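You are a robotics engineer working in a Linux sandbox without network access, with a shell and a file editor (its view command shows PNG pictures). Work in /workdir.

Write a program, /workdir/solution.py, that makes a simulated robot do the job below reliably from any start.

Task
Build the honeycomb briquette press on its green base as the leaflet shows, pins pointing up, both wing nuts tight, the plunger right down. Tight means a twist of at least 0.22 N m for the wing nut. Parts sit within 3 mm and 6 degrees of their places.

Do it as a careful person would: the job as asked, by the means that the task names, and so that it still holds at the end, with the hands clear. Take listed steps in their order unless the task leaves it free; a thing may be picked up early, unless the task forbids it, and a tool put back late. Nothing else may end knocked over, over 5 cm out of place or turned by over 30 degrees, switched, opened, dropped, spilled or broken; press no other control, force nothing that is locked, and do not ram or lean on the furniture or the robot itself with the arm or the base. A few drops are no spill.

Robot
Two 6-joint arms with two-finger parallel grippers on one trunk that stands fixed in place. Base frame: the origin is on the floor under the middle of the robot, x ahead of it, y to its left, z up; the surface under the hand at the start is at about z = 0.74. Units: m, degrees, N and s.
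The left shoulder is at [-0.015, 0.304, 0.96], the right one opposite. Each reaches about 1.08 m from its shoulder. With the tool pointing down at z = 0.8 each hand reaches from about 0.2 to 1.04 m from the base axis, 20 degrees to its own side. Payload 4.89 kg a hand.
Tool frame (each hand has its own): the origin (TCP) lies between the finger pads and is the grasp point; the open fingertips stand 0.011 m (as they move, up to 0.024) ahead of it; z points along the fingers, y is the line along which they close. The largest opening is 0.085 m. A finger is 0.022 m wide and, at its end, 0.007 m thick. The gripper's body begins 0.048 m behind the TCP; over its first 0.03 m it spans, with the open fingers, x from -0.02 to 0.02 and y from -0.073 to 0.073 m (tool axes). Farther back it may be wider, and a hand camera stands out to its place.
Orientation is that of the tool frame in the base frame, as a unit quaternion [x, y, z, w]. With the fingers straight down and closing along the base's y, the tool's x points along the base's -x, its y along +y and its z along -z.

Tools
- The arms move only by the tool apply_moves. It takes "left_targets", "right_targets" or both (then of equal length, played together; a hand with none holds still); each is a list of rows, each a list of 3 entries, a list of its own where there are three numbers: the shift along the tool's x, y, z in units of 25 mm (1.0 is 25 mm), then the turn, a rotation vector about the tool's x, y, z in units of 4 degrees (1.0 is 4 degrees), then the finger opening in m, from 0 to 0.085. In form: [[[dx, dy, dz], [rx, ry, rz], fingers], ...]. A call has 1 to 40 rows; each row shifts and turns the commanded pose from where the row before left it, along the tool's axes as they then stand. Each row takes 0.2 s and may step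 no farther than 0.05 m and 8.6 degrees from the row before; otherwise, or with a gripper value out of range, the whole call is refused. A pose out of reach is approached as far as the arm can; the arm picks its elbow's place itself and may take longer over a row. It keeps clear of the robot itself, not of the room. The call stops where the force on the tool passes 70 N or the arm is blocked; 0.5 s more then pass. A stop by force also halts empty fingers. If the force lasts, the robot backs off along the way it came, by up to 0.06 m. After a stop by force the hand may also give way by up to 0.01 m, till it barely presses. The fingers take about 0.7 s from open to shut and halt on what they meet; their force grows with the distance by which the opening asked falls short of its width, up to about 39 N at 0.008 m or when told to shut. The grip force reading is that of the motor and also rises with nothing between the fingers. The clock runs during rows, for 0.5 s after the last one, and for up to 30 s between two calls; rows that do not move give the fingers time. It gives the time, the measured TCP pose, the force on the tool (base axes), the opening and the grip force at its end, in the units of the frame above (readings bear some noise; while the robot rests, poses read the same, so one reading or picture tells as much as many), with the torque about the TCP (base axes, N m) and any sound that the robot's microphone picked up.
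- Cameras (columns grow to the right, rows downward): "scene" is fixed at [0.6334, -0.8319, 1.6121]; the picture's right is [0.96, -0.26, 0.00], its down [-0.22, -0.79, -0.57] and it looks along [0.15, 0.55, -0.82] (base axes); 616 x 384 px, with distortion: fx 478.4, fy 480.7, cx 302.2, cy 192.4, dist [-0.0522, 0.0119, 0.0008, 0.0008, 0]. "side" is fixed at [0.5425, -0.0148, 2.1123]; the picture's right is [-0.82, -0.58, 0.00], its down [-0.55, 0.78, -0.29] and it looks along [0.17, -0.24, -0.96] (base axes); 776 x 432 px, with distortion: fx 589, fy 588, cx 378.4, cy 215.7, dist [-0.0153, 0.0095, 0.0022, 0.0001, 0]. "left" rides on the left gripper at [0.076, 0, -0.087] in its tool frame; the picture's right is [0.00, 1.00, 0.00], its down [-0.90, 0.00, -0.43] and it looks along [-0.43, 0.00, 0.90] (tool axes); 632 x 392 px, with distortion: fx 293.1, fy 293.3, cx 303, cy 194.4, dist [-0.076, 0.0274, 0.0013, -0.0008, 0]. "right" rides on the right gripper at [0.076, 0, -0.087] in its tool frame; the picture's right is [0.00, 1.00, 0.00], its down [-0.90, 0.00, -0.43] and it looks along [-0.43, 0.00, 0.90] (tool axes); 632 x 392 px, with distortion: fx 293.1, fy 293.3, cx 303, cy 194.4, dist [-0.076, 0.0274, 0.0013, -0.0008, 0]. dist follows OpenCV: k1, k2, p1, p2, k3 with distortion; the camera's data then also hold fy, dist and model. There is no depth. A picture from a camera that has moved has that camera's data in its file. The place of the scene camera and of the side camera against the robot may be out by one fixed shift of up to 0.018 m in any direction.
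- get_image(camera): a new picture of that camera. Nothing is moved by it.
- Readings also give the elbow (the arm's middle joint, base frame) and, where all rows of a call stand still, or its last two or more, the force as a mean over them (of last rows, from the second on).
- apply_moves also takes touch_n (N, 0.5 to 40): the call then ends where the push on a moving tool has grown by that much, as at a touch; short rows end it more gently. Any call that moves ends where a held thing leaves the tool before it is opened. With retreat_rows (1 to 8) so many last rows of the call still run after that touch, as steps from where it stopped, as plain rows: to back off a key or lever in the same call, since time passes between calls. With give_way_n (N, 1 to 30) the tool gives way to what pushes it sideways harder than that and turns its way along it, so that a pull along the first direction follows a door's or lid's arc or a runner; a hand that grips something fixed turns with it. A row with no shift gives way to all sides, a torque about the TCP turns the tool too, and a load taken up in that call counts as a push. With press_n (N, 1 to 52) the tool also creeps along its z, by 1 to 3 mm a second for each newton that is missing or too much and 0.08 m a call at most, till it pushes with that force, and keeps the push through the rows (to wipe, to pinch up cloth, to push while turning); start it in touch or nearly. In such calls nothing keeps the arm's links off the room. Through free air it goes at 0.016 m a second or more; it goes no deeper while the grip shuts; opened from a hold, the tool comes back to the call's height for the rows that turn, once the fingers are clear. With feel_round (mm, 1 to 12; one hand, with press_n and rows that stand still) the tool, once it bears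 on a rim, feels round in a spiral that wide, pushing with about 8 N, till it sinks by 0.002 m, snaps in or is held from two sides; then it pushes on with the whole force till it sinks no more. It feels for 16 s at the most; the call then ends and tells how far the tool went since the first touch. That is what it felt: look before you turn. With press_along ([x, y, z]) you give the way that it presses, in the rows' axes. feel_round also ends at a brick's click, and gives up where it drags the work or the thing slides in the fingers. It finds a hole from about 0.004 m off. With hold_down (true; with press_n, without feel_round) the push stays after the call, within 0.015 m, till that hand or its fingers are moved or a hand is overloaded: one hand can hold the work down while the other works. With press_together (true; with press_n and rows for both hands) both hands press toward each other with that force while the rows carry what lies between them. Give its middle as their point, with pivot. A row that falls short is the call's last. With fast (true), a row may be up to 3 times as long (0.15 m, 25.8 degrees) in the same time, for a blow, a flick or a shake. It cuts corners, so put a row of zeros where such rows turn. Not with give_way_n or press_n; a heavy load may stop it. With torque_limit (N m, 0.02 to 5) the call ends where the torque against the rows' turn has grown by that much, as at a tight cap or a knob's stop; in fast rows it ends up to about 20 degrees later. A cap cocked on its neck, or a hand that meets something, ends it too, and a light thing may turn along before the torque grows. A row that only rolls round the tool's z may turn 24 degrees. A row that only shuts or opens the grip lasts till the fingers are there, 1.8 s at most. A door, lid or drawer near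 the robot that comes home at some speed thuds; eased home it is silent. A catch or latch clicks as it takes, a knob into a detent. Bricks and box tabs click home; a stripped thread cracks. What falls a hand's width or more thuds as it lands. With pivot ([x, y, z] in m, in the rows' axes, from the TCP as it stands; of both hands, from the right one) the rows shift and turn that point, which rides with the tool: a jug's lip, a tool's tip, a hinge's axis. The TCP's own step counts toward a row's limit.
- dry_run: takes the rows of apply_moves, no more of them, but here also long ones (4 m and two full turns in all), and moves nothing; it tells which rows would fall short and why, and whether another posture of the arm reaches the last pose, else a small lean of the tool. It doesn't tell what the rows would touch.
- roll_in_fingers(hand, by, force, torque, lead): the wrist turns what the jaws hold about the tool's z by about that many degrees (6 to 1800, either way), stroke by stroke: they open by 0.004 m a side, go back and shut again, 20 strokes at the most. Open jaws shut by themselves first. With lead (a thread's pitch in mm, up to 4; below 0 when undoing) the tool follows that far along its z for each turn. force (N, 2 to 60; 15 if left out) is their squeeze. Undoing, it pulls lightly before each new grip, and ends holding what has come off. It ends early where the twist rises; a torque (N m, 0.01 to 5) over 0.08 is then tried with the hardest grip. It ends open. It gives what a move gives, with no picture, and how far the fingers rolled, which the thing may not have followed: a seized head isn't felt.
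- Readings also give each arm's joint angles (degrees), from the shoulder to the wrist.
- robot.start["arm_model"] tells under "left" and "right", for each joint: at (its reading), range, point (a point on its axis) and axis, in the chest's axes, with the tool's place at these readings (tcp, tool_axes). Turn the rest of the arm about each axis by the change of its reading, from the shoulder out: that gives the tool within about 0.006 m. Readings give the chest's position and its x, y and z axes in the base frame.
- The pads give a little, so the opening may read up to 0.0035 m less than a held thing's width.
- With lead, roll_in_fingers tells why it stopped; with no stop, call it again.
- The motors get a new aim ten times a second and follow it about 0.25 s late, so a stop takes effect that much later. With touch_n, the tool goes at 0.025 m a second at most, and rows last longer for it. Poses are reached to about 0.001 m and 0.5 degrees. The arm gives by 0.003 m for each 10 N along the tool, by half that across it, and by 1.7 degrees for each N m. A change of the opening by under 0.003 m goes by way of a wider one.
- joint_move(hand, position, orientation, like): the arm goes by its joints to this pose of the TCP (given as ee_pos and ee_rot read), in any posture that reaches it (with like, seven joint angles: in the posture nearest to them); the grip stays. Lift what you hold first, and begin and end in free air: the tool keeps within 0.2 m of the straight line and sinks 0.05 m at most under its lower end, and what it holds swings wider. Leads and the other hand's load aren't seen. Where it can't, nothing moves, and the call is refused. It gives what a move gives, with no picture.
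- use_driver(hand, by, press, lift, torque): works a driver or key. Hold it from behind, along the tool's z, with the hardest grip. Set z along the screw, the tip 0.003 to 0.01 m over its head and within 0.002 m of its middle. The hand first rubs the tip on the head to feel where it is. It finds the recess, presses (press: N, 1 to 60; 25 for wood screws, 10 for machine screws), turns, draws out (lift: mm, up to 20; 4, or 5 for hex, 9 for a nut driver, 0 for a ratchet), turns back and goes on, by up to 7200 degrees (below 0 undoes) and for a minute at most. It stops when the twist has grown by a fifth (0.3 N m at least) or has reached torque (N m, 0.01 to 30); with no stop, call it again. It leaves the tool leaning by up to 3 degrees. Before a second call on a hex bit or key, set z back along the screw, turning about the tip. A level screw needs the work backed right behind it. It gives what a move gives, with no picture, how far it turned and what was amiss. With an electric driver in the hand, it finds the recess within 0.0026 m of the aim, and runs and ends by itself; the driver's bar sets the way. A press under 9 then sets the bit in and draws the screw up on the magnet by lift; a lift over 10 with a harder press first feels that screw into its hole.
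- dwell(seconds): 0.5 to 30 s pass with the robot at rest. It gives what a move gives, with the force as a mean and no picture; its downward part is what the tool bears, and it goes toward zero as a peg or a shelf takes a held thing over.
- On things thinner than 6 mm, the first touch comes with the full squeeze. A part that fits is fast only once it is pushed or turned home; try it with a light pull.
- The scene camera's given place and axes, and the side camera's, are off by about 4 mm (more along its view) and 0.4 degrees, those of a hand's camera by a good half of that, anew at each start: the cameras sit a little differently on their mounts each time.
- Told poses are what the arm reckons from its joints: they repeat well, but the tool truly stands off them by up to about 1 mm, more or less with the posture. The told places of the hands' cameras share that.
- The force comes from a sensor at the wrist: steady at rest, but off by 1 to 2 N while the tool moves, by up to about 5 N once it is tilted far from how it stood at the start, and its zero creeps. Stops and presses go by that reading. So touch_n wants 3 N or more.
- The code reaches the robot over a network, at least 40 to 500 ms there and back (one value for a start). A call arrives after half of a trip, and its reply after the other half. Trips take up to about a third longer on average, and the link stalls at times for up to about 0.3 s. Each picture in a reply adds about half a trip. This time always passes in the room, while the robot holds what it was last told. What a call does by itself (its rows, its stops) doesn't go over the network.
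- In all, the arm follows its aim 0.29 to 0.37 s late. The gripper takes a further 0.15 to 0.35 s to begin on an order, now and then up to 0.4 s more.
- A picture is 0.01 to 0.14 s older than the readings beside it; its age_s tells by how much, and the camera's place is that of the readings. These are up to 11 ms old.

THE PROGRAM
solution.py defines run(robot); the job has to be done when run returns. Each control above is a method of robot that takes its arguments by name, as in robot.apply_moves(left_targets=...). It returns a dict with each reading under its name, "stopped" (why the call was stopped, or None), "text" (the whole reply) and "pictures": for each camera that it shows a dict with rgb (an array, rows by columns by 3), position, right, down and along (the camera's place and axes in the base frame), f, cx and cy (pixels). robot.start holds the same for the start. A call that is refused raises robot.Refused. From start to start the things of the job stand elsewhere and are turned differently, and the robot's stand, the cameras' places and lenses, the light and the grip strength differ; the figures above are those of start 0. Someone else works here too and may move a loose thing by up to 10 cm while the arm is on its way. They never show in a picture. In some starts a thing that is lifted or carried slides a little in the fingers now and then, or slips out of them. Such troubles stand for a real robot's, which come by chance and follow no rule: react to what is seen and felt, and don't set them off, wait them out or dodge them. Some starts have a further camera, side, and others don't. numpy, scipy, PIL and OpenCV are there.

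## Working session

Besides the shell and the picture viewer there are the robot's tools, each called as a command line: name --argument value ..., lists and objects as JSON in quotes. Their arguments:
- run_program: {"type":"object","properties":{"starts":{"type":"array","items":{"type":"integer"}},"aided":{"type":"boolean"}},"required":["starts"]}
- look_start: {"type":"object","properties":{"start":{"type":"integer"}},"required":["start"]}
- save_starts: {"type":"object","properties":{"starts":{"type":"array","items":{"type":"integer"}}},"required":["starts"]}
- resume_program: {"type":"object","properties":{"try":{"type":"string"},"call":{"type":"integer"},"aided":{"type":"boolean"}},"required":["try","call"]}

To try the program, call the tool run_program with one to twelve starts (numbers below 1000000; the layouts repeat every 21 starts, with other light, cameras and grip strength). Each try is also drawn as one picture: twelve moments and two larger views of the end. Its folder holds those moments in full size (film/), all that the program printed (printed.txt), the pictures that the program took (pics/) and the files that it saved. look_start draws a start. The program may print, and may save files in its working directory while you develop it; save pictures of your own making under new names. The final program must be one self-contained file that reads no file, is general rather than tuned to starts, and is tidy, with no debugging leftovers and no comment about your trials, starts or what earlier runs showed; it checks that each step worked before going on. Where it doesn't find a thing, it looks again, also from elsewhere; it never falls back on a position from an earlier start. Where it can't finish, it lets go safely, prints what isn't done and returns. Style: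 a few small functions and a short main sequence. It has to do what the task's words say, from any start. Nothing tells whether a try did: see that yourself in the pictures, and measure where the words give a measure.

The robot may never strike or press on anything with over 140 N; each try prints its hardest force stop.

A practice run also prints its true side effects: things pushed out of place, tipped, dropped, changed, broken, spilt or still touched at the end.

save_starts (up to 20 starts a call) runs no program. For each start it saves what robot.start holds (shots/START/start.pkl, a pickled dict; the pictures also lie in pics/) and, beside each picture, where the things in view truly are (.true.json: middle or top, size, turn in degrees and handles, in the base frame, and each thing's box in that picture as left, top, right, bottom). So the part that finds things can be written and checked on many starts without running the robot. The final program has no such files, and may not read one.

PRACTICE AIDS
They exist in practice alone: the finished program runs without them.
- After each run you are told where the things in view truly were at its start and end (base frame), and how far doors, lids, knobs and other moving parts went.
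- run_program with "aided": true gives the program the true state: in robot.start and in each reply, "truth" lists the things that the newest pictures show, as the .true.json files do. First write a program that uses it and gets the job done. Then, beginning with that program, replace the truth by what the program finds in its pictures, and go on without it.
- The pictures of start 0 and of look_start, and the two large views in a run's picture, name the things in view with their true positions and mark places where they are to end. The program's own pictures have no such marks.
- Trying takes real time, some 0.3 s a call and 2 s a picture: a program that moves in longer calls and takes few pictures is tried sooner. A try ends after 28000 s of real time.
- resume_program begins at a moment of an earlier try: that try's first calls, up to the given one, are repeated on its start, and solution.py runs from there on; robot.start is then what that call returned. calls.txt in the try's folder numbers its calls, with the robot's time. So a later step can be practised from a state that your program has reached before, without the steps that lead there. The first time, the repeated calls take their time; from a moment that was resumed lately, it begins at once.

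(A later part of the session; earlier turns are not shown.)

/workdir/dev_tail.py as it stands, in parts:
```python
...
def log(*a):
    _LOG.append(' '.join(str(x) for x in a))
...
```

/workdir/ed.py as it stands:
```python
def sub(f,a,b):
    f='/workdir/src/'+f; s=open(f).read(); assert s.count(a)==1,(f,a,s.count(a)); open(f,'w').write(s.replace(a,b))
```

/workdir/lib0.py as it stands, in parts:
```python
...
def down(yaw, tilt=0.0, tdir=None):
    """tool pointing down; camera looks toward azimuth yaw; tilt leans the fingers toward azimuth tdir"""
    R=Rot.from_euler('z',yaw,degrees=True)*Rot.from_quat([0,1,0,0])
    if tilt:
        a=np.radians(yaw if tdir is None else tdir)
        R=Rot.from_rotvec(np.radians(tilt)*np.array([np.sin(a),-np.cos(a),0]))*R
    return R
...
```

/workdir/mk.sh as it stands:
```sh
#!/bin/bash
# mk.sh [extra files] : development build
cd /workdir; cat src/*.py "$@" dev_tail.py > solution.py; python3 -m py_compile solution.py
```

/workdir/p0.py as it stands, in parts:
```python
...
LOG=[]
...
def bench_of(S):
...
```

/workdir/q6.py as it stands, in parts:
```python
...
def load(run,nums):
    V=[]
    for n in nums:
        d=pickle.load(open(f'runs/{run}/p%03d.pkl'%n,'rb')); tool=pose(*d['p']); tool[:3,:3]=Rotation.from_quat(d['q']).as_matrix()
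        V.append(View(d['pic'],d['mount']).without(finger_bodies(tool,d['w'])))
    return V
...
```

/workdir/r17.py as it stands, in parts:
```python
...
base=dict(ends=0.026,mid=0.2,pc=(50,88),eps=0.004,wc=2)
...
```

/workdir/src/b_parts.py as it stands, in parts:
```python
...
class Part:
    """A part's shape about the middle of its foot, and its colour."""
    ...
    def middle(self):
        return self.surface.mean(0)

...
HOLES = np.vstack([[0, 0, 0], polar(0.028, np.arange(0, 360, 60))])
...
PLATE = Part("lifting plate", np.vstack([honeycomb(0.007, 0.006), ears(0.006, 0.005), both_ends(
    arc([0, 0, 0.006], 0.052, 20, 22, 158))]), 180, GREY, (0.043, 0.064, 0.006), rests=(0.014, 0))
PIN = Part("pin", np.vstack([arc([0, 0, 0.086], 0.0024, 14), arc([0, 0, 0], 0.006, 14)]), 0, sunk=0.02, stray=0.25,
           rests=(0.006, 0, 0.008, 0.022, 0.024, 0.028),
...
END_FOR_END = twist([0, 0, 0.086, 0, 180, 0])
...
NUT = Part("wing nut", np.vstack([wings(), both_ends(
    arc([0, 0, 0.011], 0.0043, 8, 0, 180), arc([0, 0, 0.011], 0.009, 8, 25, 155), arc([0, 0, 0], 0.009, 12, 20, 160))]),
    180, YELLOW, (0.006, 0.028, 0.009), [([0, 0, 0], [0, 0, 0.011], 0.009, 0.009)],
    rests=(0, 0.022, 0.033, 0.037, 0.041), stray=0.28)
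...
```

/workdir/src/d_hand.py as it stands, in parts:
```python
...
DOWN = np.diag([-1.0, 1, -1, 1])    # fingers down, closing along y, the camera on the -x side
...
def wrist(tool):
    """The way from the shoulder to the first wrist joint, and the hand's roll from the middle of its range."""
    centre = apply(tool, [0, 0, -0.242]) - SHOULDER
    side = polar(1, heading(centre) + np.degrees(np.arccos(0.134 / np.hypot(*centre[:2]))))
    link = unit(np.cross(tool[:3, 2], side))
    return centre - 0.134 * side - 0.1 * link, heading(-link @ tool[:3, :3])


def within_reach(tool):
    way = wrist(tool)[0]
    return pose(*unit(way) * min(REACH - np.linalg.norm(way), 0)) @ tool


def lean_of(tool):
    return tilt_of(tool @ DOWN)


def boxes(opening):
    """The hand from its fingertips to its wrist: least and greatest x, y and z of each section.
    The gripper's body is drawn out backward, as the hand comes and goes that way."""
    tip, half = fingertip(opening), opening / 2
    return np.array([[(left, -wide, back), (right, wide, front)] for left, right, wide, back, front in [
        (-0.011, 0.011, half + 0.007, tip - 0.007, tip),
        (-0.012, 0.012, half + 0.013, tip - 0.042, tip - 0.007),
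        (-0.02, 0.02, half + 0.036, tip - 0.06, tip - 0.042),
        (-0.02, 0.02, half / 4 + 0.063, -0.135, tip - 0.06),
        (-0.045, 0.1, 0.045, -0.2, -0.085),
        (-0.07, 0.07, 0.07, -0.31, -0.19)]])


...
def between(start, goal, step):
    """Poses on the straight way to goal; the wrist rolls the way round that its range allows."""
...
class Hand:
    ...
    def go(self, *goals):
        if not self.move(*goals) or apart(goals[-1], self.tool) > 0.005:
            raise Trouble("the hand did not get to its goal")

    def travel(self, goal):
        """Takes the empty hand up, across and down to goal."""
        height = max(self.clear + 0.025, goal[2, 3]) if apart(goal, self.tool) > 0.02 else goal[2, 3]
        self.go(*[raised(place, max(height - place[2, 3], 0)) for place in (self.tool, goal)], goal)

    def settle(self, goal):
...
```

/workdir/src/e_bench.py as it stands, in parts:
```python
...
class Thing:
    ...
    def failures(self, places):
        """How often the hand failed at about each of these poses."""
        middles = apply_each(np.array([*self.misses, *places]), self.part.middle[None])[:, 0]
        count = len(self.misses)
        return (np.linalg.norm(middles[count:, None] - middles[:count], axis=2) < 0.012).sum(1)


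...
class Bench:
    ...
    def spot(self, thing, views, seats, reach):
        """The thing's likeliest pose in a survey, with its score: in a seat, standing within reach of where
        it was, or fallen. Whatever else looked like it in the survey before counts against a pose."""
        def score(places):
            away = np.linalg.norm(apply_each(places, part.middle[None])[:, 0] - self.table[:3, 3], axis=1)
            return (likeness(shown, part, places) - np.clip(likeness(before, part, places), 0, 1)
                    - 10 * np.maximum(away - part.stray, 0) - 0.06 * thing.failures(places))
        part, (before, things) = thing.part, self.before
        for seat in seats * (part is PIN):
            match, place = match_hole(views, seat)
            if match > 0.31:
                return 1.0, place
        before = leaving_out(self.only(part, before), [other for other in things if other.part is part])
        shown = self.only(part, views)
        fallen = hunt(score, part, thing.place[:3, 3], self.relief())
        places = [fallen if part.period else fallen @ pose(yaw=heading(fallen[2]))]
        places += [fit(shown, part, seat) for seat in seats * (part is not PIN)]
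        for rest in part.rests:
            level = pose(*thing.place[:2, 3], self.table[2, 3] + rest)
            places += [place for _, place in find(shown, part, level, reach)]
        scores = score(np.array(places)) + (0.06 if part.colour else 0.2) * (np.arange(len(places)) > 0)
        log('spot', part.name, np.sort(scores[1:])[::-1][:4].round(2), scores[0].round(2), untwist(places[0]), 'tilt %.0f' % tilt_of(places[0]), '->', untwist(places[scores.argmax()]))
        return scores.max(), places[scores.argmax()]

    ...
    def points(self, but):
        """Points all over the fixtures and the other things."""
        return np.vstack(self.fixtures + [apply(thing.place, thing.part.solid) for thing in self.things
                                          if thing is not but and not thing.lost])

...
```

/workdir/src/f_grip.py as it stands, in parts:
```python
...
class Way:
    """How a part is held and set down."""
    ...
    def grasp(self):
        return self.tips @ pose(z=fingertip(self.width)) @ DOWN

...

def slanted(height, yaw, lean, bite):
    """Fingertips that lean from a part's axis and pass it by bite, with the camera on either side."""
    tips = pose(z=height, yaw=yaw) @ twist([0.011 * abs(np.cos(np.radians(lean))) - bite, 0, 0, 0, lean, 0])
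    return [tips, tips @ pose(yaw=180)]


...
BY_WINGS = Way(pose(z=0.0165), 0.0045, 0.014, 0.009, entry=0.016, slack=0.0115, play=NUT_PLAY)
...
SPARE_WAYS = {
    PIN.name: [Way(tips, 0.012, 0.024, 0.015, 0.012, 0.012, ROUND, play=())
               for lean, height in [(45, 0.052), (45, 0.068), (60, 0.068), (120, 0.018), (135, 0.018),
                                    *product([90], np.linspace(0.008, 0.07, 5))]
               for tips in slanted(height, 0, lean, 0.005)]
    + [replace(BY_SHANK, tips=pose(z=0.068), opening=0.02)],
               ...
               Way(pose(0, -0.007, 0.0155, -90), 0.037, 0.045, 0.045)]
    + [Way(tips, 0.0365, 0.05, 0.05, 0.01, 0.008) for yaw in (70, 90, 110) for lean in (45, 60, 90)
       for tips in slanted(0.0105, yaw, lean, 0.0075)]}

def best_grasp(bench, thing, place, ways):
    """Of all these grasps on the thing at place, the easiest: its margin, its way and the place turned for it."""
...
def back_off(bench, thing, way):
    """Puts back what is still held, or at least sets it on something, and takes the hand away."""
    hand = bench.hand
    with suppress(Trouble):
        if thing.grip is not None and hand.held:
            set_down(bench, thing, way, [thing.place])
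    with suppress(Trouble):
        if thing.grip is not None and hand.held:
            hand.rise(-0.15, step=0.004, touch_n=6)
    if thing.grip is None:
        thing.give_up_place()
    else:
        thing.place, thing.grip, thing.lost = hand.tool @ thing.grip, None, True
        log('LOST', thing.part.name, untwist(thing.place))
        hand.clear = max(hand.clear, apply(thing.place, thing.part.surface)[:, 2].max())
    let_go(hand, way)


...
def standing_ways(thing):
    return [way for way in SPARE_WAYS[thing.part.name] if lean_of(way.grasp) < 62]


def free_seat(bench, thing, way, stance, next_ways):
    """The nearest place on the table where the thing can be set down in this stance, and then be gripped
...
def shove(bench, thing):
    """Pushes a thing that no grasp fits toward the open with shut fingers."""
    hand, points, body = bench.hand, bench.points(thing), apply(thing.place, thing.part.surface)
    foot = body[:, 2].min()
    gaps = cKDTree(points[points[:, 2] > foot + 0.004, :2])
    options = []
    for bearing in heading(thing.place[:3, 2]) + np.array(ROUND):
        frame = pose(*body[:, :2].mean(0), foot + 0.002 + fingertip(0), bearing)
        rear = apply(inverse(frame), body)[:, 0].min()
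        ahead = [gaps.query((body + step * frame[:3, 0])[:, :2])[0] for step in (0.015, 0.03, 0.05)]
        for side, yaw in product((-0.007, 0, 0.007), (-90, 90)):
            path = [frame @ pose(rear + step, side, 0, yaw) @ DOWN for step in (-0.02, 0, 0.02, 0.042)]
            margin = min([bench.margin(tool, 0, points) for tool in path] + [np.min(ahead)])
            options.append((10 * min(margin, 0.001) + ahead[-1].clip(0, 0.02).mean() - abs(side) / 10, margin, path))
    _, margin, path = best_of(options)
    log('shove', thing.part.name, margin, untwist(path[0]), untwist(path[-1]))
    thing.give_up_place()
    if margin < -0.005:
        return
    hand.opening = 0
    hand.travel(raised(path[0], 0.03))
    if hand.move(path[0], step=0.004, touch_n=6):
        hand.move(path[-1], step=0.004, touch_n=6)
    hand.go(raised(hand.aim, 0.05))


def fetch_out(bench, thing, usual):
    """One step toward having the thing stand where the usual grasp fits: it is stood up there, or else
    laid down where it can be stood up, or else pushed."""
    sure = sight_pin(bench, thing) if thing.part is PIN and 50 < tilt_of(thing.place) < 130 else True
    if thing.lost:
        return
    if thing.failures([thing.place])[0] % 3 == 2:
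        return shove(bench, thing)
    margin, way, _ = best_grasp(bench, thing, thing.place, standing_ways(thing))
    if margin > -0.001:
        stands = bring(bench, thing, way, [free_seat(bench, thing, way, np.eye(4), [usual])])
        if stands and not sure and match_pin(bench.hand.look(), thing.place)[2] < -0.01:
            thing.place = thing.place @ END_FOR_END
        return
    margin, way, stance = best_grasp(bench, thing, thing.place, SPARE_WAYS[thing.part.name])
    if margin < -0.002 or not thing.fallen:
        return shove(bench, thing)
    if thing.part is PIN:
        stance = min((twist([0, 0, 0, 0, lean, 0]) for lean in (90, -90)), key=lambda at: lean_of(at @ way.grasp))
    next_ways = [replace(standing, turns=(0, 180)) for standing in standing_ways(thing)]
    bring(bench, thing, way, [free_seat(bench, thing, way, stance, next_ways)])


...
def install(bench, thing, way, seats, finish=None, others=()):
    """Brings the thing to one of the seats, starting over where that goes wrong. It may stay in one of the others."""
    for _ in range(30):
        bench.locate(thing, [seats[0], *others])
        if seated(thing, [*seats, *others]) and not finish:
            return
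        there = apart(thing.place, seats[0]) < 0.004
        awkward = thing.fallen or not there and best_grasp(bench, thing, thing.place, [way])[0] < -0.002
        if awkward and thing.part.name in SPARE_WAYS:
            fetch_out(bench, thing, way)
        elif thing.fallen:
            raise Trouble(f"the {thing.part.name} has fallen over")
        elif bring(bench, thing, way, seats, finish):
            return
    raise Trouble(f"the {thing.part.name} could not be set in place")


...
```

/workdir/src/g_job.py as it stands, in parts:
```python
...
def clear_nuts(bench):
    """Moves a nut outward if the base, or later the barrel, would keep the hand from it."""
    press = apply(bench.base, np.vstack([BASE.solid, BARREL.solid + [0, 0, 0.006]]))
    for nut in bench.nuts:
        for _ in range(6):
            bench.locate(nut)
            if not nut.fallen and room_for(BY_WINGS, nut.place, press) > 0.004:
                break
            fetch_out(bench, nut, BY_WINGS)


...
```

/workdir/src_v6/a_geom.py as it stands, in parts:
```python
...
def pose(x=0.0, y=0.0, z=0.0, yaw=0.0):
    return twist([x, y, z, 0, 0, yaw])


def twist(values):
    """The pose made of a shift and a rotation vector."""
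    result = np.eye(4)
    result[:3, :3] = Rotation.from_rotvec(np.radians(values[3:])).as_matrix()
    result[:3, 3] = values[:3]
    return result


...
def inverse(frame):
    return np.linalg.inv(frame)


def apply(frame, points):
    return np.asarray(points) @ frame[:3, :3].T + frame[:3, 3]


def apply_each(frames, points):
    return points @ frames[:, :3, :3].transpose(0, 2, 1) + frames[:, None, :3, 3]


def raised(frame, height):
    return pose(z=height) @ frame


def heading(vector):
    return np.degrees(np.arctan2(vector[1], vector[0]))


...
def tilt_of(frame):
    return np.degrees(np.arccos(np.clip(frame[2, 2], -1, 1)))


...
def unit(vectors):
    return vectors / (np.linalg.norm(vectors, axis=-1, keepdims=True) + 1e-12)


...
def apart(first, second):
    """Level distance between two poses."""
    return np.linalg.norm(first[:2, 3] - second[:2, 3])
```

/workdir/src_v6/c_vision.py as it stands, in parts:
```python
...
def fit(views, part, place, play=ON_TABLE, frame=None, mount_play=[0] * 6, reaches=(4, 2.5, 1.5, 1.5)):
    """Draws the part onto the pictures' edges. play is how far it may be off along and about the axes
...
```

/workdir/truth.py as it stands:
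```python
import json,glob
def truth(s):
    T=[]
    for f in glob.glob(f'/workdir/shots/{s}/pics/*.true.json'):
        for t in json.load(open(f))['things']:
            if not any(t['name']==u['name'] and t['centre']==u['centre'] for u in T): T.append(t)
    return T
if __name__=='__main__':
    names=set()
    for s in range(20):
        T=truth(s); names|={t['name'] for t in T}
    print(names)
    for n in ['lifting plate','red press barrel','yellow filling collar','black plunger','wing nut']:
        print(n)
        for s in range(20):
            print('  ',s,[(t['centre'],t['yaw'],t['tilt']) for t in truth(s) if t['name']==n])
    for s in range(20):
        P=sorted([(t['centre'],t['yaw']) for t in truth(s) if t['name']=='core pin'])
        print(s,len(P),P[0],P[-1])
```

```bash
cd /workdir; grep -n -B8 -A6 'wing nut the hand did not' runs/021_start26/log.txt | sed -E 's/ +/ /g' | cut -c1-330; sed -n '421,426p' runs/021_start26/calls.txt; cat > q7.py <<'E'
exec(open('p0.py').read())
d=pickle.load(open('runs/021_start26/p422.pkl','rb')); tool=pose(*d['p']); tool[:3,:3]=Rotation.from_quat(d['q']).as_matrix()
goal=raised(twist([0.7069,-0.3391,0.7443,0,0,-164.9])@BY_WINGS.grasp@pose(z=-0.03),0.012)
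print(lean_of(tool),wrist(tool),wrist(goal))
path=[tool]
for g in [raised(p,max(0.925-p[2,3],0)) for p in (tool,goal)]+[goal]: path+=between(path[-1],g,0.03)
for p in path[::3]: print(p[:3,3],'lean %.0f roll %.0f'%(lean_of(p),wrist(p)[1]),wrist(p)[0],'%.3f'%np.linalg.norm(wrist(p)[0]))
E
python3 q7.py
```

```text
566-lowered [0.5 -0.4 2.9 | 0.4 0.0 0.3] [ 1. -0.7 0.9] [ 0.13 -0.03 -0.05]
567- #420 apply 2 t993.8 [0.6968, -0.324, 0.7695] F [0.8, -0.8, 0.8] T [0.08, 0.01, -0.02] w 0.0504 0.0 q6 -126.9 
568- #421 apply 6 t995.7 [0.672, -0.2887, 0.7941] F [0.9, 0.0, -1.1] T [-0.09, -0.15, -0.07] w 0.0504 0.0 q6 -120.7 
569- #422 picture
570-placed wing nut [0.5966] [0.7 -0.3 -2.9 | -0.1 0.5 -1.6]
571-take wing nut [ 0.7069 -0.3391 0.7443 -0. -0. -164.9079] margin 0.0052 lean 0 way [0. 0. 0.0165 0. 0. 0. ]
572- #423 apply 40 t998.4 [0.6738, -0.2915, 0.925] F [0.3, 0.7, -0.5] T [-0.09, -0.09, -0.03] w 0.0144 0.0 q6 -88.5 
573- #424 apply 14 t999.4 [0.6742, -0.2915, 0.9243] F [0.3, 0.5, -0.8] T [-0.09, -0.1, 0.0] w 0.0144 0.0 q6 -84.9 
574:TROUBLE wing nut the hand did not get to its goal
575- #425 apply 2 t1001.4 [0.6742, -0.2916, 0.9241] F [0.2, 0.7, -0.8] T [-0.1, -0.11, -0.03] w 0.0092 0.0 q6 -84.9 
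576- #426 apply 6 t1002.3 [0.6742, -0.2916, 0.9241] F [0.3, 0.6, -0.8] T [-0.08, -0.1, -0.02] w 0.0092 0.1 q6 -84.9 
577- #427 apply 31 t1009.2 [0.8756, -0.3674, 1.0151] F [-0.4, 0.1, 0.8] T [-0.01, -0.06, -0.01] w 0.0853 0.1 q6 39.7 
578- #428 picture
579- #429 apply 15 t1013.1 [0.8193, -0.3672, 1.0145] F [0.0, 0.0, 0.2] T [0.05, -0.03, -0.01] w 0.0853 0.1 q6 129.1 
580- #430 picture
421 995.7 s apply_moves
422 995.8 s get_image
423 998.4 s apply_moves
424 999.4 s apply_moves
425 1001.4 s apply_moves
426 1002.3 s apply_moves
60.402204224017645 (array([ 0.45 ,  0.149, -0.09 ]), np.float64(120.63141545829865)) (array([ 0.536, -0.044,  0.109]), np.float64(-160.16713295244512))
[ 0.672 -0.289  0.794] lean 60 roll 121 [ 0.45   0.149 -0.09 ] 0.482
[ 0.672 -0.289  0.873] lean 60 roll 121 [ 0.45   0.149 -0.012] 0.474
[ 0.673 -0.29   0.925] lean 59 roll 108 [0.467 0.156 0.063] 0.496
[ 0.675 -0.293  0.925] lean 55 roll 75 [0.534 0.166 0.126] 0.573
[ 0.678 -0.297  0.925] lean 51 roll 53 [0.603 0.155 0.165] 0.644
[ 0.68  -0.3    0.925] lean 47 roll 38 [0.656 0.123 0.189] 0.694
[ 0.682 -0.304  0.925] lean 43 roll 25 [0.686 0.077 0.204] 0.720
[ 0.685 -0.307  0.925] lean 38 roll 14 [0.692 0.026 0.215] 0.725
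[ 0.687 -0.31   0.925] lean 34 roll 1 [ 0.676 -0.023  0.221] 0.712
[ 0.689 -0.314  0.925] lean 30 roll -13 [ 0.644 -0.061  0.223] 0.684
[ 0.692 -0.317  0.925] lean 26 roll -29 [ 0.603 -0.086  0.221] 0.648
[ 0.694 -0.321  0.925] lean 22 roll -48 [ 0.562 -0.095  0.214] 0.609
[ 0.697 -0.324  0.925] lean 18 roll -69 [ 0.529 -0.092  0.206] 0.575
[ 0.699 -0.328  0.925] lean 14 roll -90 [ 0.51  -0.081  0.2  ] 0.554
[ 0.701 -0.331  0.925] lean 10 roll -112 [ 0.505 -0.066  0.197] 0.547
[ 0.704 -0.335  0.925] lean 5 roll -133 [ 0.513 -0.053  0.199] 0.553
[ 0.706 -0.338  0.925] lean 1 roll -153 [ 0.53  -0.045  0.205] 0.570
[ 0.707 -0.339  0.876] lean 0 roll -160 [ 0.536 -0.044  0.158] 0.561
```

```bash
cd /workdir; python3 - <<'E'
from ed import sub
sub('d_hand.py','''def boxes(opening):''','''def upright(tool):
    """The pose turned the shortest way till the fingers point straight down."""
    return tool @ twist(np.r_[0, 0, 0, unit(np.cross(tool[2, :3], [0, 0, 1])) * lean_of(tool)])


def boxes(opening):''')
sub('d_hand.py','apart(goals[-1], self.tool) > 0.005','apart(within_reach(goals[-1]), self.tool) > 0.005')
sub('d_hand.py','''        """Takes the empty hand up, across and down to goal."""
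        height = max(self.clear + 0.025, goal[2, 3]) if apart(goal, self.tool) > 0.02 else goal[2, 3]
        self.go(*[raised(place, max(height - place[2, 3], 0)) for place in (self.tool, goal)], goal)
''','''        """Takes the empty hand up, across with the fingers pointing down, and down to goal."""
        height = max(self.clear + 0.025, goal[2, 3])
        start, end = (raised(place, max(height - place[2, 3], 0)) for place in (self.tool, goal))
        self.go(start, upright(start), upright(end), end, goal)
''')
sub('e_bench.py','''        middles = apply_each(np.array([*self.misses, *places]), self.part.middle[None])[:, 0]
        count = len(self.misses)
        return (np.linalg.norm(middles[count:, None] - middles[:count], axis=2) < 0.012).sum(1)''',
'''        middles = apply_each(np.array([*self.misses, *places]), self.part.middle[None])[:, 0, :2]
        count = len(self.misses)
        return (np.linalg.norm(middles[count:, None] - middles[:count], axis=2) < 0.024).sum(1)''')
sub('e_bench.py','''        places = [fallen if part.period else fallen @ pose(yaw=heading(fallen[2]))]
        places += [fit(shown, part, seat) for seat in seats * (part is not PIN)]
''','''        if part is PLATE and tilt_of(fallen) > 90:
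            fallen = fallen @ OTHER_FACE
        places = [fallen]
        if part is not PIN:
            places = [fit(shown, part, fallen, [0.003] * 3 + [10] * 3, reaches=(4, 4, 2.5, 2.5, 1.5, 1.5))]
            places += [fit(shown, part, seat) for seat in seats]
''')
sub('b_parts.py','''PIN = Part("pin"''','''OTHER_FACE = twist([0, 0, 0.012, 180, 0, 0])    # the plate looks the same from both
PIN = Part("pin"''')
sub('f_grip.py','''    + [Way(tips, 0.0365, 0.05, 0.05, 0.01, 0.008) for yaw in (70, 90, 110) for lean in (45, 60, 90)
       for tips in slanted(0.0105, yaw, lean, 0.0075)]}''','''    + [Way(tips, 0.0365, 0.05, 0.05, 0.01, 0.008, play=())
       for lean in (45, 60, 90) for tips in slanted(0.0105, lean, 0.007)]}''')
sub('f_grip.py','''def slanted(height, yaw, lean, bite):''','''def slanted(height, lean, bite):''')
sub('f_grip.py','pose(z=height, yaw=yaw) @ twist','pose(z=height, yaw=90) @ twist')
sub('f_grip.py','slanted(height, 0, lean, 0.005)','slanted(height, lean, 0.005)')
sub('f_grip.py','''    if thing.lost:
        return
    if thing.failures''','''    if thing.lost:
        return
    lying = thing.fallen
    if lying:
        thing.place = thing.place @ pose(yaw=heading(thing.place[2]) + 90)     # so that the fingers close level
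    if thing.failures''')
sub('f_grip.py','''            thing.place = thing.place @ END_FOR_END
        return
''','''            thing.place = thing.place @ END_FOR_END
        thing.lost |= lying and thing.part is NUT
        return
''')
sub('f_grip.py','if margin < -0.002 or not thing.fallen:','if margin < -0.002 or not lying:')
sub('f_grip.py','twist([0, 0, 0, 0, lean, 0]) for lean in (90, -90)','twist([0, 0, 0, lean, 0, 0]) for lean in (90, -90)')
sub('f_grip.py','''            fetch_out(bench, thing, way)
''','''            with suppress(Trouble):
                fetch_out(bench, thing, way)
''')
sub('g_job.py','''            fetch_out(bench, nut, BY_WINGS)
''','''            with suppress(Trouble):
                fetch_out(bench, nut, BY_WINGS)
''')
sub('f_grip.py','''        for side, yaw in product((-0.007, 0, 0.007), (-90, 90)):''','''        gain = ahead[-1].clip(0, 0.02).mean() - max(apart(frame @ pose(0.03), bench.base) - 0.15, 0) / 3
        for side, yaw in product((-0.007, 0, 0.007), (-90, 90)):''')
sub('f_grip.py','10 * min(margin, 0.001) + ahead[-1].clip(0, 0.02).mean() - abs(side) / 10','10 * min(margin, 0.001) + gain - abs(side) / 10')
E
cat > q8.py <<'E'
exec(open('p0.py').read())
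rng=np.random.default_rng(1)
for _ in range(3):
    t=pose(yaw=rng.uniform(0,360))@twist([0,0,0,*rng.normal(0,30,2),0])@DOWN; print(lean_of(t),lean_of(upright(t)),lean_of(upright(DOWN)))
for S in (2,1,6):
    b=bench_of(S); b.barrel.place=raised(b.base,0.006)
    for p,h in zip(b.pins,HOLES): p.place=b.base@pose(*h[:2],-0.014)
    n=b.nuts[0]; tree=cKDTree(b.points(n)[:,:2]); res=[]
    while len(res)<40:
        P=b.table@pose(rng.uniform(-0.17,0.17),rng.uniform(-0.19,0.1),0.0085,rng.uniform(0,360))@twist([0,0,0,90,0,0])
        if tree.query(apply(P,NUT.surface)[:,:2])[0].min()<0.002: continue
        n.place=P; st=best_grasp(b,n,P,standing_ways(n))[0]; an=best_grasp(b,n,P,SPARE_WAYS[NUT.name])[0]
        res.append('S' if st>-0.001 else 'L' if an>-0.002 else '-')
    print(S,''.join(sorted(res)))
E
OMP_NUM_THREADS=1 python3 q8.py
```

```text
26.567283104266146 8.537736462515939e-07 0.0
30.282462808617932 0.0 0.0
20.580334175543843 0.0 0.0
2 ------------------LLLLLLLLLLLLLLLLLSSSSS
1 ------------------LLLLLLLLLLLLLLLLLSSSSS
6 ---------LLLLLLLLLLLLLLLSSSSSSSSSSSSSSSS
```

```bash
cd /workdir; cat > q9.py <<'E'
exec(open('p0.py').read())
rng=np.random.default_rng(1)
class H:
    opening=0
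    def travel(s,g): pass
    def go(s,g): pass
    def move(s,g,**k): s.aim=g; s.P.append(g); return True
for S in (2,1,6):
    b=bench_of(S); b.barrel.place=raised(b.base,0.006); b.hand=H()
    for p,h in zip(b.pins,HOLES): p.place=b.base@pose(*h[:2],-0.014)
    n=b.nuts[0]; tree=cKDTree(b.points(n)[:,:2]); res=[]
    while len(res)<24:
        P=b.table@pose(rng.uniform(-0.17,0.17),rng.uniform(-0.19,0.1),0.0085,rng.uniform(0,360))@twist([0,0,0,90,0,0])
        if tree.query(apply(P,NUT.surface)[:,:2])[0].min()<0.002: continue
        s=''; P0=P
        for k in range(5):
            n.place=P; st=best_grasp(b,n,P,standing_ways(n))[0]; an=best_grasp(b,n,P,SPARE_WAYS[NUT.name])[0]
            if st>-0.001: s+='S'; break
            if an>-0.002:
                _,way,stance=best_grasp(b,n,P,SPARE_WAYS[NUT.name]); t=time.time()
                seat=free_seat(b,n,way,stance,[replace(w,turns=(0,180)) for w in standing_ways(n)]); s+='L(%.0fmm,%.0fs)'%(1e3*LOG[-1][1],time.time()-t); break
            b.hand.P=[]; shove(b,n); n.lost=False
            if not b.hand.P: s+='x'; break
            s+='-'; P=pose(*unit((b.hand.P[-1]-b.hand.P[0])[:3,3])*0.046)@P
        res.append(s+('%s'%(inverse(b.base)@P0)[:2,3] if s[-1] in 'x-' else ''))
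    print(S,' '.join(res))
E
OMP_NUM_THREADS=1 python3 q9.py
```

```text
2 S L(6mm,0s) L(6mm,2s) L(6mm,0s) -L(6mm,1s) L(6mm,1s) L(6mm,0s) S L(6mm,3s) L(6mm,0s) L(6mm,0s) L(6mm,0s) x[ 0.113 -0.172] x[-0.145 -0.115] -----[ 0.067 -0.153] S -L(6mm,2s) S L(6mm,2s) S L(6mm,3s) -L(6mm,0s) --S -S
1 L(6mm,0s) -----[ 0.074 -0.11 ] S L(6mm,0s) L(6mm,1s) L(6mm,1s) L(6mm,0s) x[ 0.111 -0.172] L(6mm,2s) x[-0.125 -0.078] L(6mm,3s) x[-0.132 -0.055] L(6mm,1s) -S x[ 0.087 -0.171] L(6mm,4s) L(6mm,2s) --L(6mm,2s) S L(6mm,0s) ----L(6mm,3s) -L(6mm,0s) x[ 0.084 -0.153] x[ 0.113 -0.138]
6 x[ 0.14  -0.041] L(6mm,0s) x[ 0.166 -0.072] L(6mm,1s) L(6mm,1s) ---S --S S L(6mm,1s) S -L(6mm,1s) -L(6mm,1s) -S x[ 0.167 -0.178] S L(6mm,0s) L(6mm,1s) L(6mm,0s) L(6mm,0s) S L(6mm,0s) L(6mm,0s) L(6mm,1s) L(6mm,0s)
```

```bash
cd /workdir; cat > x7a.py <<'E'
SEED = 1
DROPS = {'pin': (1, 5), 'wing nut': (0, 2)}
E
./mk.sh x7.py x7a.py
cat > ev.sh <<'E'
#!/bin/bash
# ev.sh run-prefix : events of each start
for d in runs/$1*; do echo "== $d"; grep -E "^(DROPPED|spot.*->|TROUBLE|GIVE|shove|free seat|sight|Traceback${2:+|$2})" $d/log.txt | grep -v purpose | sed -E 's/ +/ /g; s/\[ /[/g; s/^(spot [a-z ]+) \[([-0-9.]*)[^]]*\] ([-0-9.]+) .* (tilt [0-9]+)/\1 \2 \3 \4/; s/([0-9]\.[0-9]{3})[0-9]+/\1/g; s/([0-9]{2})\.[0-9]+/\1/g' | cut -c1-130; done
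E
chmod +x ev.sh
```

```text
(no output)
```

run_program --starts '[28,29,30,31]'

```text
start 28: the program ran to its end; ended at 1461 s after 573 calls; force stops 0; side effects: none; picture: runs/022_start28/film.png
truly, at the start (base frame, m): lifting plate middle [0.874, -0.16, 0.757], turned -40.0 degrees; core pin middle [0.743, -0.183, 0.789], turned -120.0 degrees; core pin middle [0.727, -0.211, 0.789], turned -120.0 degrees; core pin middle [0.711, -0.239, 0.789], turned -120.0 degrees; core pin middle [0.695, -0.266, 0.789], turned -120.0 degrees; core pin middle [0.679, -0.294, 0.789], turned -120.0 degrees; core pin middle [0.663, -0.322, 0.789], turned -120.0 degrees; core pin middle [0.647, -0.35, 0.789], turned -120.0 degrees; red press barrel middle [0.596, -0.445, 0.775], turned -41.0 degrees; yellow filling collar middle [1.013, -0.315, 0.757], turned 134.0 degrees; black plunger middle [0.751, -0.589, 0.811], turned 162.0 degrees; wing nut middle [0.87, -0.419, 0.752], turned -121.0 degrees; wing nut middle [0.84, -0.529, 0.752], turned 52.0 degrees; yellow guard plate middle [0.545, -0.608, 0.781], turned -135.0 degrees; yellow guard plate middle [0.58, -0.643, 0.781], turned -135.0 degrees; white geared roller middle [0.472, -0.57, 0.769], turned 135.0 degrees
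truly, at the end (base frame, m): lifting plate middle [0.813, -0.374, 0.765], turned 45.0 degrees; core pin middle [0.786, -0.367, 0.791], turned 59.0 degrees; core pin middle [0.806, -0.348, 0.791], turned 164.0 degrees; core pin middle [0.813, -0.374, 0.791], turned 120.0 degrees; core pin middle [0.833, -0.355, 0.791], turned 104.0 degrees; core pin middle [0.84, -0.382, 0.791], turned 162.0 degrees; core pin middle [0.82, -0.402, 0.791], turned 168.0 degrees; core pin middle [0.794, -0.395, 0.791], turned 90.0 degrees; red press barrel middle [0.813, -0.375, 0.803], turned 45.0 degrees; yellow filling collar middle [0.813, -0.374, 0.845], turned 13.0 degrees; black plunger middle [0.812, -0.375, 0.839], turned -135.0 degrees; wing nut middle [0.876, -0.312, 0.785], turned 19.0 degrees; wing nut middle [0.751, -0.437, 0.785], turned 11.0 degrees; pin block middle [0.695, -0.266, 0.752], turned -120.0 degrees; press leaflet middle [1.019, -0.635, 0.873], turned -135.0 degrees; plate rest middle [0.874, -0.16, 0.747], turned -130.0 degrees
pin: dropped on purpose
pin: dropped on purpose
wing nut: dropped on purpose
wing nut: dropped on purpose

start 29: the program ran to its end; ended at 2258 s after 805 calls; force stops 0; side effects: none; picture: runs/022_start29/film.png
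truly, at the start (base frame, m): lifting plate middle [0.839, -0.209, 0.757], turned -47.0 degrees; core pin middle [0.706, -0.206, 0.789], turned -130.0 degrees; core pin middle [0.686, -0.231, 0.789], turned -130.0 degrees; core pin middle [0.665, -0.255, 0.789], turned -130.0 degrees; core pin middle [0.645, -0.28, 0.789], turned -130.0 degrees; core pin middle [0.624, -0.304, 0.789], turned -130.0 degrees; core pin middle [0.604, -0.329, 0.789], turned -130.0 degrees; core pin middle [0.583, -0.354, 0.789], turned -130.0 degrees; red press barrel middle [0.575, -0.484, 0.775], turned -41.0 degrees; yellow filling collar middle [0.987, -0.408, 0.757], turned 143.0 degrees; black plunger middle [0.71, -0.613, 0.811], turned 114.0 degrees; wing nut middle [0.802, -0.512, 0.752], turned 76.0 degrees; wing nut middle [0.866, -0.529, 0.752], turned 25.0 degrees; red geared roller middle [0.374, -0.559, 0.769], turned -45.0 degrees; white geared roller middle [0.436, -0.606, 0.769], turned 135.0 degrees; roller cradle middle [0.405, -0.582, 0.746], turned -135.0 degrees
truly, at the end (base frame, m): lifting plate middle [0.778, -0.41, 0.765], turned 45.0 degrees; core pin middle [0.751, -0.403, 0.791], turned 105.0 degrees; core pin middle [0.778, -0.41, 0.791], turned 106.0 degrees; core pin middle [0.798, -0.39, 0.791], turned 107.0 degrees; core pin middle [0.805, -0.417, 0.791], turned 166.0 degrees; core pin middle [0.786, -0.437, 0.791], turned -160.0 degrees; core pin middle [0.759, -0.43, 0.791], turned 31.0 degrees; core pin middle [0.771, -0.383, 0.791], turned 77.0 degrees; red press barrel middle [0.779, -0.41, 0.803], turned 45.0 degrees; yellow filling collar middle [0.987, -0.408, 0.757], turned 143.0 degrees; black plunger middle [0.576, -0.484, 0.811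], turned -160.0 degrees; wing nut middle [0.84, -0.348, 0.785], turned 12.0 degrees; wing nut middle [0.727, -0.494, 0.771], turned -138.0 degrees; press leaflet middle [1.004, -0.659, 0.873], turned -135.0 degrees; pin block middle [0.644, -0.28, 0.752], turned -130.0 degrees; plate rest middle [0.839, -0.209, 0.747], turned -137.0 degrees
pin: dropped on purpose
pin: dropped on purpose
wing nut: dropped on purpose
wing nut: dropped on purpose
Stopped: the wing nut was not found. Not fitted: wing nuts, collar, plunger.

start 30: the program ran to its end; ended at 481 s after 165 calls; force stops 0; side effects: none; picture: runs/022_start30/film.png
truly, at the start (base frame, m): lifting plate middle [0.884, -0.176, 0.757], turned -45.0 degrees; core pin middle [0.757, -0.182, 0.789], turned -111.0 degrees; core pin middle [0.746, -0.212, 0.789], turned -111.0 degrees; core pin middle [0.734, -0.242, 0.789], turned -111.0 degrees; core pin middle [0.723, -0.271, 0.789], turned -111.0 degrees; core pin middle [0.711, -0.301, 0.789], turned -111.0 degrees; core pin middle [0.7, -0.331, 0.789], turned -111.0 degrees; core pin middle [0.688, -0.361, 0.789], turned -111.0 degrees; red press barrel middle [0.638, -0.454, 0.775], turned 139.0 degrees; yellow filling collar middle [1.03, -0.323, 0.757], turned -145.0 degrees; black plunger middle [0.802, -0.553, 0.811], turned 29.0 degrees; wing nut middle [0.943, -0.395, 0.752], turned -76.0 degrees; wing nut middle [0.846, -0.443, 0.752], turned -104.0 degrees; yellow guard plate middle [0.545, -0.608, 0.781], turned -135.0 degrees; yellow guard plate middle [0.58, -0.643, 0.781], turned -135.0 degrees; white geared roller middle [0.472, -0.57, 0.769], turned 135.0 degrees
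truly, at the end (base frame, m): lifting plate middle [0.814, -0.374, 0.765], turned 45.0 degrees; core pin middle [0.757, -0.182, 0.789], turned -111.0 degrees; core pin middle [0.746, -0.212, 0.789], turned -111.0 degrees; core pin middle [0.734, -0.242, 0.789], turned -111.0 degrees; core pin middle [0.723, -0.271, 0.789], turned -111.0 degrees; core pin middle [0.658, -0.389, 0.783], turned 60.0 degrees; core pin middle [0.82, -0.401, 0.791], turned 104.0 degrees; core pin middle [0.688, -0.361, 0.789], turned -111.0 degrees; red press barrel middle [0.638, -0.454, 0.775], turned 139.0 degrees; yellow filling collar middle [1.03, -0.323, 0.757], turned -145.0 degrees; black plunger middle [0.802, -0.553, 0.811], turned 29.0 degrees; wing nut middle [0.943, -0.395, 0.752], turned -76.0 degrees; wing nut middle [0.869, -0.459, 0.752], turned 135.0 degrees; pin block middle [0.723, -0.271, 0.752], turned -111.0 degrees; yellow guard plate middle [0.545, -0.608, 0.781], turned -135.0 degrees; red geared roller middle [0.409, -0.523, 0.769], turned -45.0 degrees
pin: dropped on purpose
pin: the hand did not get to its goal
Stopped: the hand did not get to its goal. Not fitted: pins, barrel, wing nuts, collar, plunger.

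start 31: the program ran to its end; ended at 1984 s after 643 calls; force stops 0; side effects: none; picture: runs/022_start31/film.png
truly, at the start (base frame, m): lifting plate middle [0.872, -0.188, 0.757], turned -40.0 degrees; core pin middle [0.723, -0.169, 0.789], turned -134.0 degrees; core pin middle [0.7, -0.192, 0.789], turned -134.0 degrees; core pin middle [0.678, -0.215, 0.789], turned -134.0 degrees; core pin middle [0.656, -0.238, 0.789], turned -134.0 degrees; core pin middle [0.634, -0.261, 0.789], turned -134.0 degrees; core pin middle [0.612, -0.284, 0.789], turned -134.0 degrees; core pin middle [0.59, -0.307, 0.789], turned -134.0 degrees; red press barrel middle [0.609, -0.462, 0.775], turned -46.0 degrees; yellow filling collar middle [1.043, -0.326, 0.757], turned -100.0 degrees; black plunger middle [0.759, -0.586, 0.811], turned -113.0 degrees; wing nut middle [0.902, -0.427, 0.752], turned -127.0 degrees; wing nut middle [0.88, -0.487, 0.752], turned -152.0 degrees; red geared roller middle [0.409, -0.523, 0.769], turned -45.0 degrees; white geared roller middle [0.472, -0.57, 0.769], turned 135.0 degrees; roller cradle middle [0.441, -0.546, 0.746], turned -135.0 degrees
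truly, at the end (base frame, m): lifting plate middle [0.813, -0.375, 0.765], turned 45.0 degrees; core pin middle [0.806, -0.348, 0.791], turned 104.0 degrees; core pin middle [0.813, -0.375, 0.791], turned 165.0 degrees; core pin middle [0.82, -0.402, 0.791], turned -35.0 degrees; core pin middle [0.84, -0.382, 0.791], turned 166.0 degrees; core pin middle [0.833, -0.355, 0.791], turned -75.0 degrees; core pin middle [0.794, -0.395, 0.791], turned 56.0 degrees; core pin middle [0.786, -0.367, 0.791], turned 74.0 degrees; red press barrel middle [0.813, -0.374, 0.803], turned 45.0 degrees; yellow filling collar middle [1.043, -0.326, 0.757], turned -100.0 degrees; black plunger middle [0.759, -0.586, 0.811], turned -113.0 degrees; wing nut middle [0.892, -0.335, 0.777], turned 151.0 degrees; wing nut middle [0.88, -0.487, 0.752], turned -152.0 degrees; plate rest middle [0.872, -0.188, 0.747], turned -130.0 degrees; pin block middle [0.656, -0.238, 0.752], turned -134.0 degrees; press leaflet middle [1.046, -0.607, 0.873], turned -135.0 degrees
pin: dropped on purpose
pin: dropped on purpose
wing nut: dropped on purpose
wing nut: the fingers did not close on it properly
wing nut: the fingers did not close on it properly
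wing nut: the fingers met something
Stopped: the wing nut was not found. Not fitted: wing nuts, collar, plunger.
```

```bash
cd /workdir; ./ev.sh 022
```

```text
== runs/022_start28
free seat 0.006 [0.897 -0.431 0.742 0. 0. 104]
DROPPED pin 0.34 [0.780 -0.382 0.785 0.049 -0.100 -86]
spot pin 0.21 0.67 tilt 68 -> [0.690 -0.329 0.744 -73 63 -142]
sight 0.30 +0.055 [-0.7 -0.7 -1.5 | 0.0 -0.0 -0.0]
sight 0.21 +0.030 [-0.4 -0.4 1.5 | 0.0 -0.0 -0.0]
free seat 0.006 [0.714 -0.332 0.740 0. 0. 164]
DROPPED pin 0.95 [0.812 -0.374 0.784 -0.055 0.407 -75 ]
spot pin 0.24 0.79 tilt 91 -> [0.885 -0.401 0.749 12 -115 111]
sight 0.34 +0.024 [-1.4 -0.7 0.0 | -0.0 -0.0 0.0]
sight 0.37 +0.069 [0.0 -0.0 0.0 | -0.0 -0.0 0.0]
free seat 0.006 [0.981 -0.462 0.746 75 -58 -58]
sight 0.42 +0.061 [-3.0 -0.0 -0.0 | 0.0 0.0 0.0]
sight 0.41 +0.084 [0.0 0.0 -0.5 | 0.0 0.0 0.0]
free seat 0.006 [0.727 -0.515 0.740 0. 0. 14]
DROPPED wing nut 0.35 [0.901 -0.371 0.806 -0.252 0.013 -14]
spot wing nut 0.55 0.48 tilt 1 -> [0.896 -0.404 0.740 0. 0. -46]
DROPPED wing nut 0.90 [0.750 -0.436 0.805 0. -0.116 38]
spot wing nut 0.52 0.45 tilt 0 -> [0.759 -0.446 0.773 0. 0. 21 ]
== runs/022_start29
DROPPED pin 0.91 [0.783 -0.437 0.782 -0.231 0.434 -75 ]
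spot pin 0.25 0.63 tilt 108 -> [0.775 -0.483 0.771 -121 59 -95]
sight 0.26 +0.032 [-0.7 -0.7 2.5 | -0.0 0.0 -0.0]
sight 0.26 +0.028 [0.3 0.4 -2.5 | -0.0 0.0 -0.0]
free seat 0.003 [0.695 -0.351 0.745 84 -35 -35]
sight 0.36 +0.058 [2.0 -0.0 2.0 | 0.0 0.0 0.0]
sight 0.39 +0.078 [0.0 0.0 -0.5 | 0.0 0.0 0.0]
free seat 0.005 [0.693 -0.382 0.739 0. 0. 45]
DROPPED pin 0.71 [0.757 -0.428 0.782 0.447 0.251 -14]
spot pin 0.34 0.71 tilt 92 -> [0.703 -0.391 0.746 -77 -49 10]
sight 0.23 -0.007 [-1.2 -0.6 2.0 | -1.7 3.6 0.1]
sight 0.36 +0.062 [1.3 0.7 3.0 | 0.0 0.0 -0.0]
free seat 0.004 [0.639 -0.438 0.745 15 119 119]
sight 0.42 +0.078 [-0.5 0.0 -0.5 | 0.0 -0.0 -0.0]
sight 0.48 +0.112 [0.0 0.0 -0.5 | 0.0 -0.0 -0.0]
free seat 0.006 [0.707 -0.367 0.739 0. 0. 45]
spot wing nut 0.61 0.55 tilt 1 -> [0.809 -0.600 0.739 0. 0. 21]
DROPPED wing nut 0.29 [0.842 -0.468 0.804 0.123 -0.082 -42]
spot wing nut 0.53 0.5 tilt 2 -> [0.810 -0.491 0.739 0. 0. -78]
DROPPED wing nut 0.79 [0.719 -0.477 0.804 -0.121 -0.137 27]
spot wing nut 0.37 0.48 tilt 90 -> [0.728 -0.502 0.77 -70 -57 5.355]
spot wing nut 0.37 0.57 tilt 91 -> [0.728 -0.501 0.770 81 -95 -123]
shove wing nut 0.000 [0.758 -0.491 0.786 141 -111 0. ] [0.697 -0.506 0.786 141 -111 0. ]
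spot wing nut 0.28 0.42 tilt 90 -> [0.728 -0.501 0.769 -69 -57 5.292]
spot wing nut 0.3 0.52 tilt 91 -> [0.728 -0.501 0.769 81 -95 -123]
shove wing nut 0.000 [0.758 -0.491 0.786 141 -111 0. ] [0.697 -0.506 0.786 141 -111 0. ]
spot wing nut 0.23 0.36 tilt 90 -> [0.728 -0.501 0.769 -69 -57 5.687]
spot wing nut 0.29 0.45 tilt 91 -> [0.728 -0.501 0.769 80 -95 -123]
spot wing nut 0.27 0.44 tilt 91 -> [0.728 -0.501 0.770 -69 -59 4.413]
shove wing nut 0.000 [0.758 -0.491 0.786 141 -111 0. ] [0.698 -0.506 0.786 141 -111 0. ]
spot wing nut 0.17 0.28 tilt 90 -> [0.728 -0.501 0.770 79 -95 -123]
spot wing nut 0.18 0.4 tilt 91 -> [0.728 -0.501 0.769 81 -95 -123]
spot wing nut 0.21 0.39 tilt 91 -> [0.728 -0.501 0.769 80 -94 -123]
spot wing nut 0.29 0.4 tilt 90 -> [0.728 -0.501 0.769 81 -94 -124]
shove wing nut 0.000 [0.758 -0.491 0.786 141 -111 0. ] [0.697 -0.506 0.786 141 -111 0. ]
spot wing nut 0.09 0.21 tilt 135 -> [0.725 -0.465 0.785 -81 136 -65]
spot wing nut 0.12 0.33 tilt 91 -> [0.728 -0.501 0.77 81 -95 -122]
spot wing nut 0.16 0.32 tilt 91 -> [0.728 -0.501 0.770 81 -95 -123]
spot wing nut 0.14 0.33 tilt 90 -> [0.728 -0.501 0.769 80 -94 -124]
shove wing nut 0.000 [0.677 -0.499 0.786 126 -128 -0. ] [0.739 -0.500 0.786 126 -128 -0. ]
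spot wing nut 0.05 -0.04 tilt 148 -> [0.728 -0.486 0.780 0. 0. -33]
spot wing nut 0.11 0.33 tilt 30 -> [0.743 -0.482 0.758 -4.228 -37 -132 ]
spot wing nut 0.27 0.25 tilt 136 -> [0.743 -0.480 0.776 0. 0. 77]
spot wing nut 0.23 0.3 tilt 35 -> [0.742 -0.484 0.763 -11 -40 -117]
GIVE UP the wing nut was not found
== runs/022_start30
free seat 0.006 [0.869 -0.459 0.742 0. 0. 134]
DROPPED pin 0.78 [0.840 -0.382 0.784 -0.152 0.200 -15]
spot pin 0.21 0.76 tilt 87 -> [0.729 -0.303 0.768 -97 46 -107]
sight 0.28 -0.053 [0.8 0.7 -1.0 | 1.4 -1.4 0.1]
sight 0.21 -0.023 [-1.0 -1.0 1.5 | -2.8 2.8 -0.2]
free seat 0.005 [0.996 -0.448 0.746 75 -58 -58]
sight 0.46 +0.096 [-0.0 0.0 -1.0 | 0.0 -0.0 0.0]
sight 0.43 +0.099 [0.0 0.0 0.5 | 0.0 -0.0 0.0]
free seat 0.004 [0.657 -0.387 0.74 0. 0. 14]
TROUBLE pin the hand did not get to its goal
GIVE UP the hand did not get to its goal
== runs/022_start31
free seat 0.006 [0.898 -0.431 0.742 0. 0. 135]
DROPPED pin 0.46 [0.775 -0.343 0.783 0.270 0.175 -37]
spot pin 0.64 0.46 tilt 1 -> [0.740 -0.299 0.739 0. 0. 0.131]
DROPPED pin 0.19 [0.712 -0.346 0.784 -0.031 0.089 -101]
spot pin 0.5 0.68 tilt 67 -> [0.690 -0.330 0.745 4.886 -69 -46]
sight 0.29 -0.022 [-1.0 1.7 4.5 | -0.0 -0.0 -0.0]
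sight 0.32 -0.013 [0.2 -0.4 -5.0 | -0.0 -0.0 -0.0]
free seat 0.006 [0.626 -0.363 0.746 41 100 100]
sight 0.33 +0.037 [-1.5 0.1 -0.5 | 0.0 -0.0 0.0]
sight 0.33 +0.059 [0.5 -0.0 -1.0 | 0.0 -0.0 0.0]
free seat 0.006 [0.657 -0.360 0.739 0. 0. 165]
DROPPED wing nut 0.83 [0.875 -0.312 0.805 -0.249 -0.084 47]
spot wing nut 0.42 0.49 tilt 85 -> [0.888 -0.340 0.769 82 46 78]
free seat 0.006 [0.949 -0.439 0.749 77 -41 -44]
TROUBLE wing nut the fingers did not close on it properly
spot wing nut 0.35 0.49 tilt 39 -> [0.882 -0.338 0.766 52 1.735 139]
shove wing nut -0.000 [0.888 -0.371 0.784 22 178 0. ] [0.904 -0.311 0.784 22 178 0. ]
spot wing nut 0.31 0.44 tilt 39 -> [0.882 -0.338 0.766 52 1.956 140]
spot wing nut 0.39 0.47 tilt 39 -> [0.882 -0.338 0.766 51 3.580 139]
spot wing nut 0.38 0.5 tilt 40 -> [0.882 -0.338 0.766 53 4.059 139]
shove wing nut -0.001 [0.887 -0.381 0.784 18 179 0. ] [0.900 -0.320 0.784 18 179 0. ]
spot wing nut 0.21 0.4 tilt 39 -> [0.886 -0.332 0.767 48 12 131]
spot wing nut 0.29 0.41 tilt 40 -> [0.886 -0.333 0.766 48 14 131]
spot wing nut 0.27 0.42 tilt 39 -> [0.886 -0.333 0.767 48 14 131]
spot wing nut 0.28 0.43 tilt 40 -> [0.886 -0.332 0.767 49 13 130]
free seat 0.006 [0.714 -0.304 0.742 0. 0. 45]
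TROUBLE wing nut the fingers did not close on it properly
spot wing nut 0.25 0.31 tilt 38 -> [0.885 -0.331 0.768 51 -6.287 144]
spot wing nut 0.32 0.33 tilt 26 -> [0.887 -0.332 0.765 35 -2.451 148]
spot wing nut 0.33 0.35 tilt 41 -> [0.885 -0.331 0.768 53 -9.803 142]
spot wing nut 0.33 0.35 tilt 42 -> [0.885 -0.331 0.768 56 -7.261 141]
free seat 0.006 [0.714 -0.304 0.742 0. 0. 45]
TROUBLE wing nut the fingers met something
spot wing nut 0.21 0.26 tilt 36 -> [0.885 -0.331 0.767 48 -7.472 145]
spot wing nut 0.24 0.15 tilt 60 -> [0.893 -0.335 0.761 0. 0. -28]
spot wing nut 0.28 0.29 tilt 42 -> [0.885 -0.331 0.768 55 -11 143]
spot wing nut 0.27 0.28 tilt 44 -> [0.884 -0.331 0.769 57 -9.669 142]
GIVE UP the wing nut was not found
```

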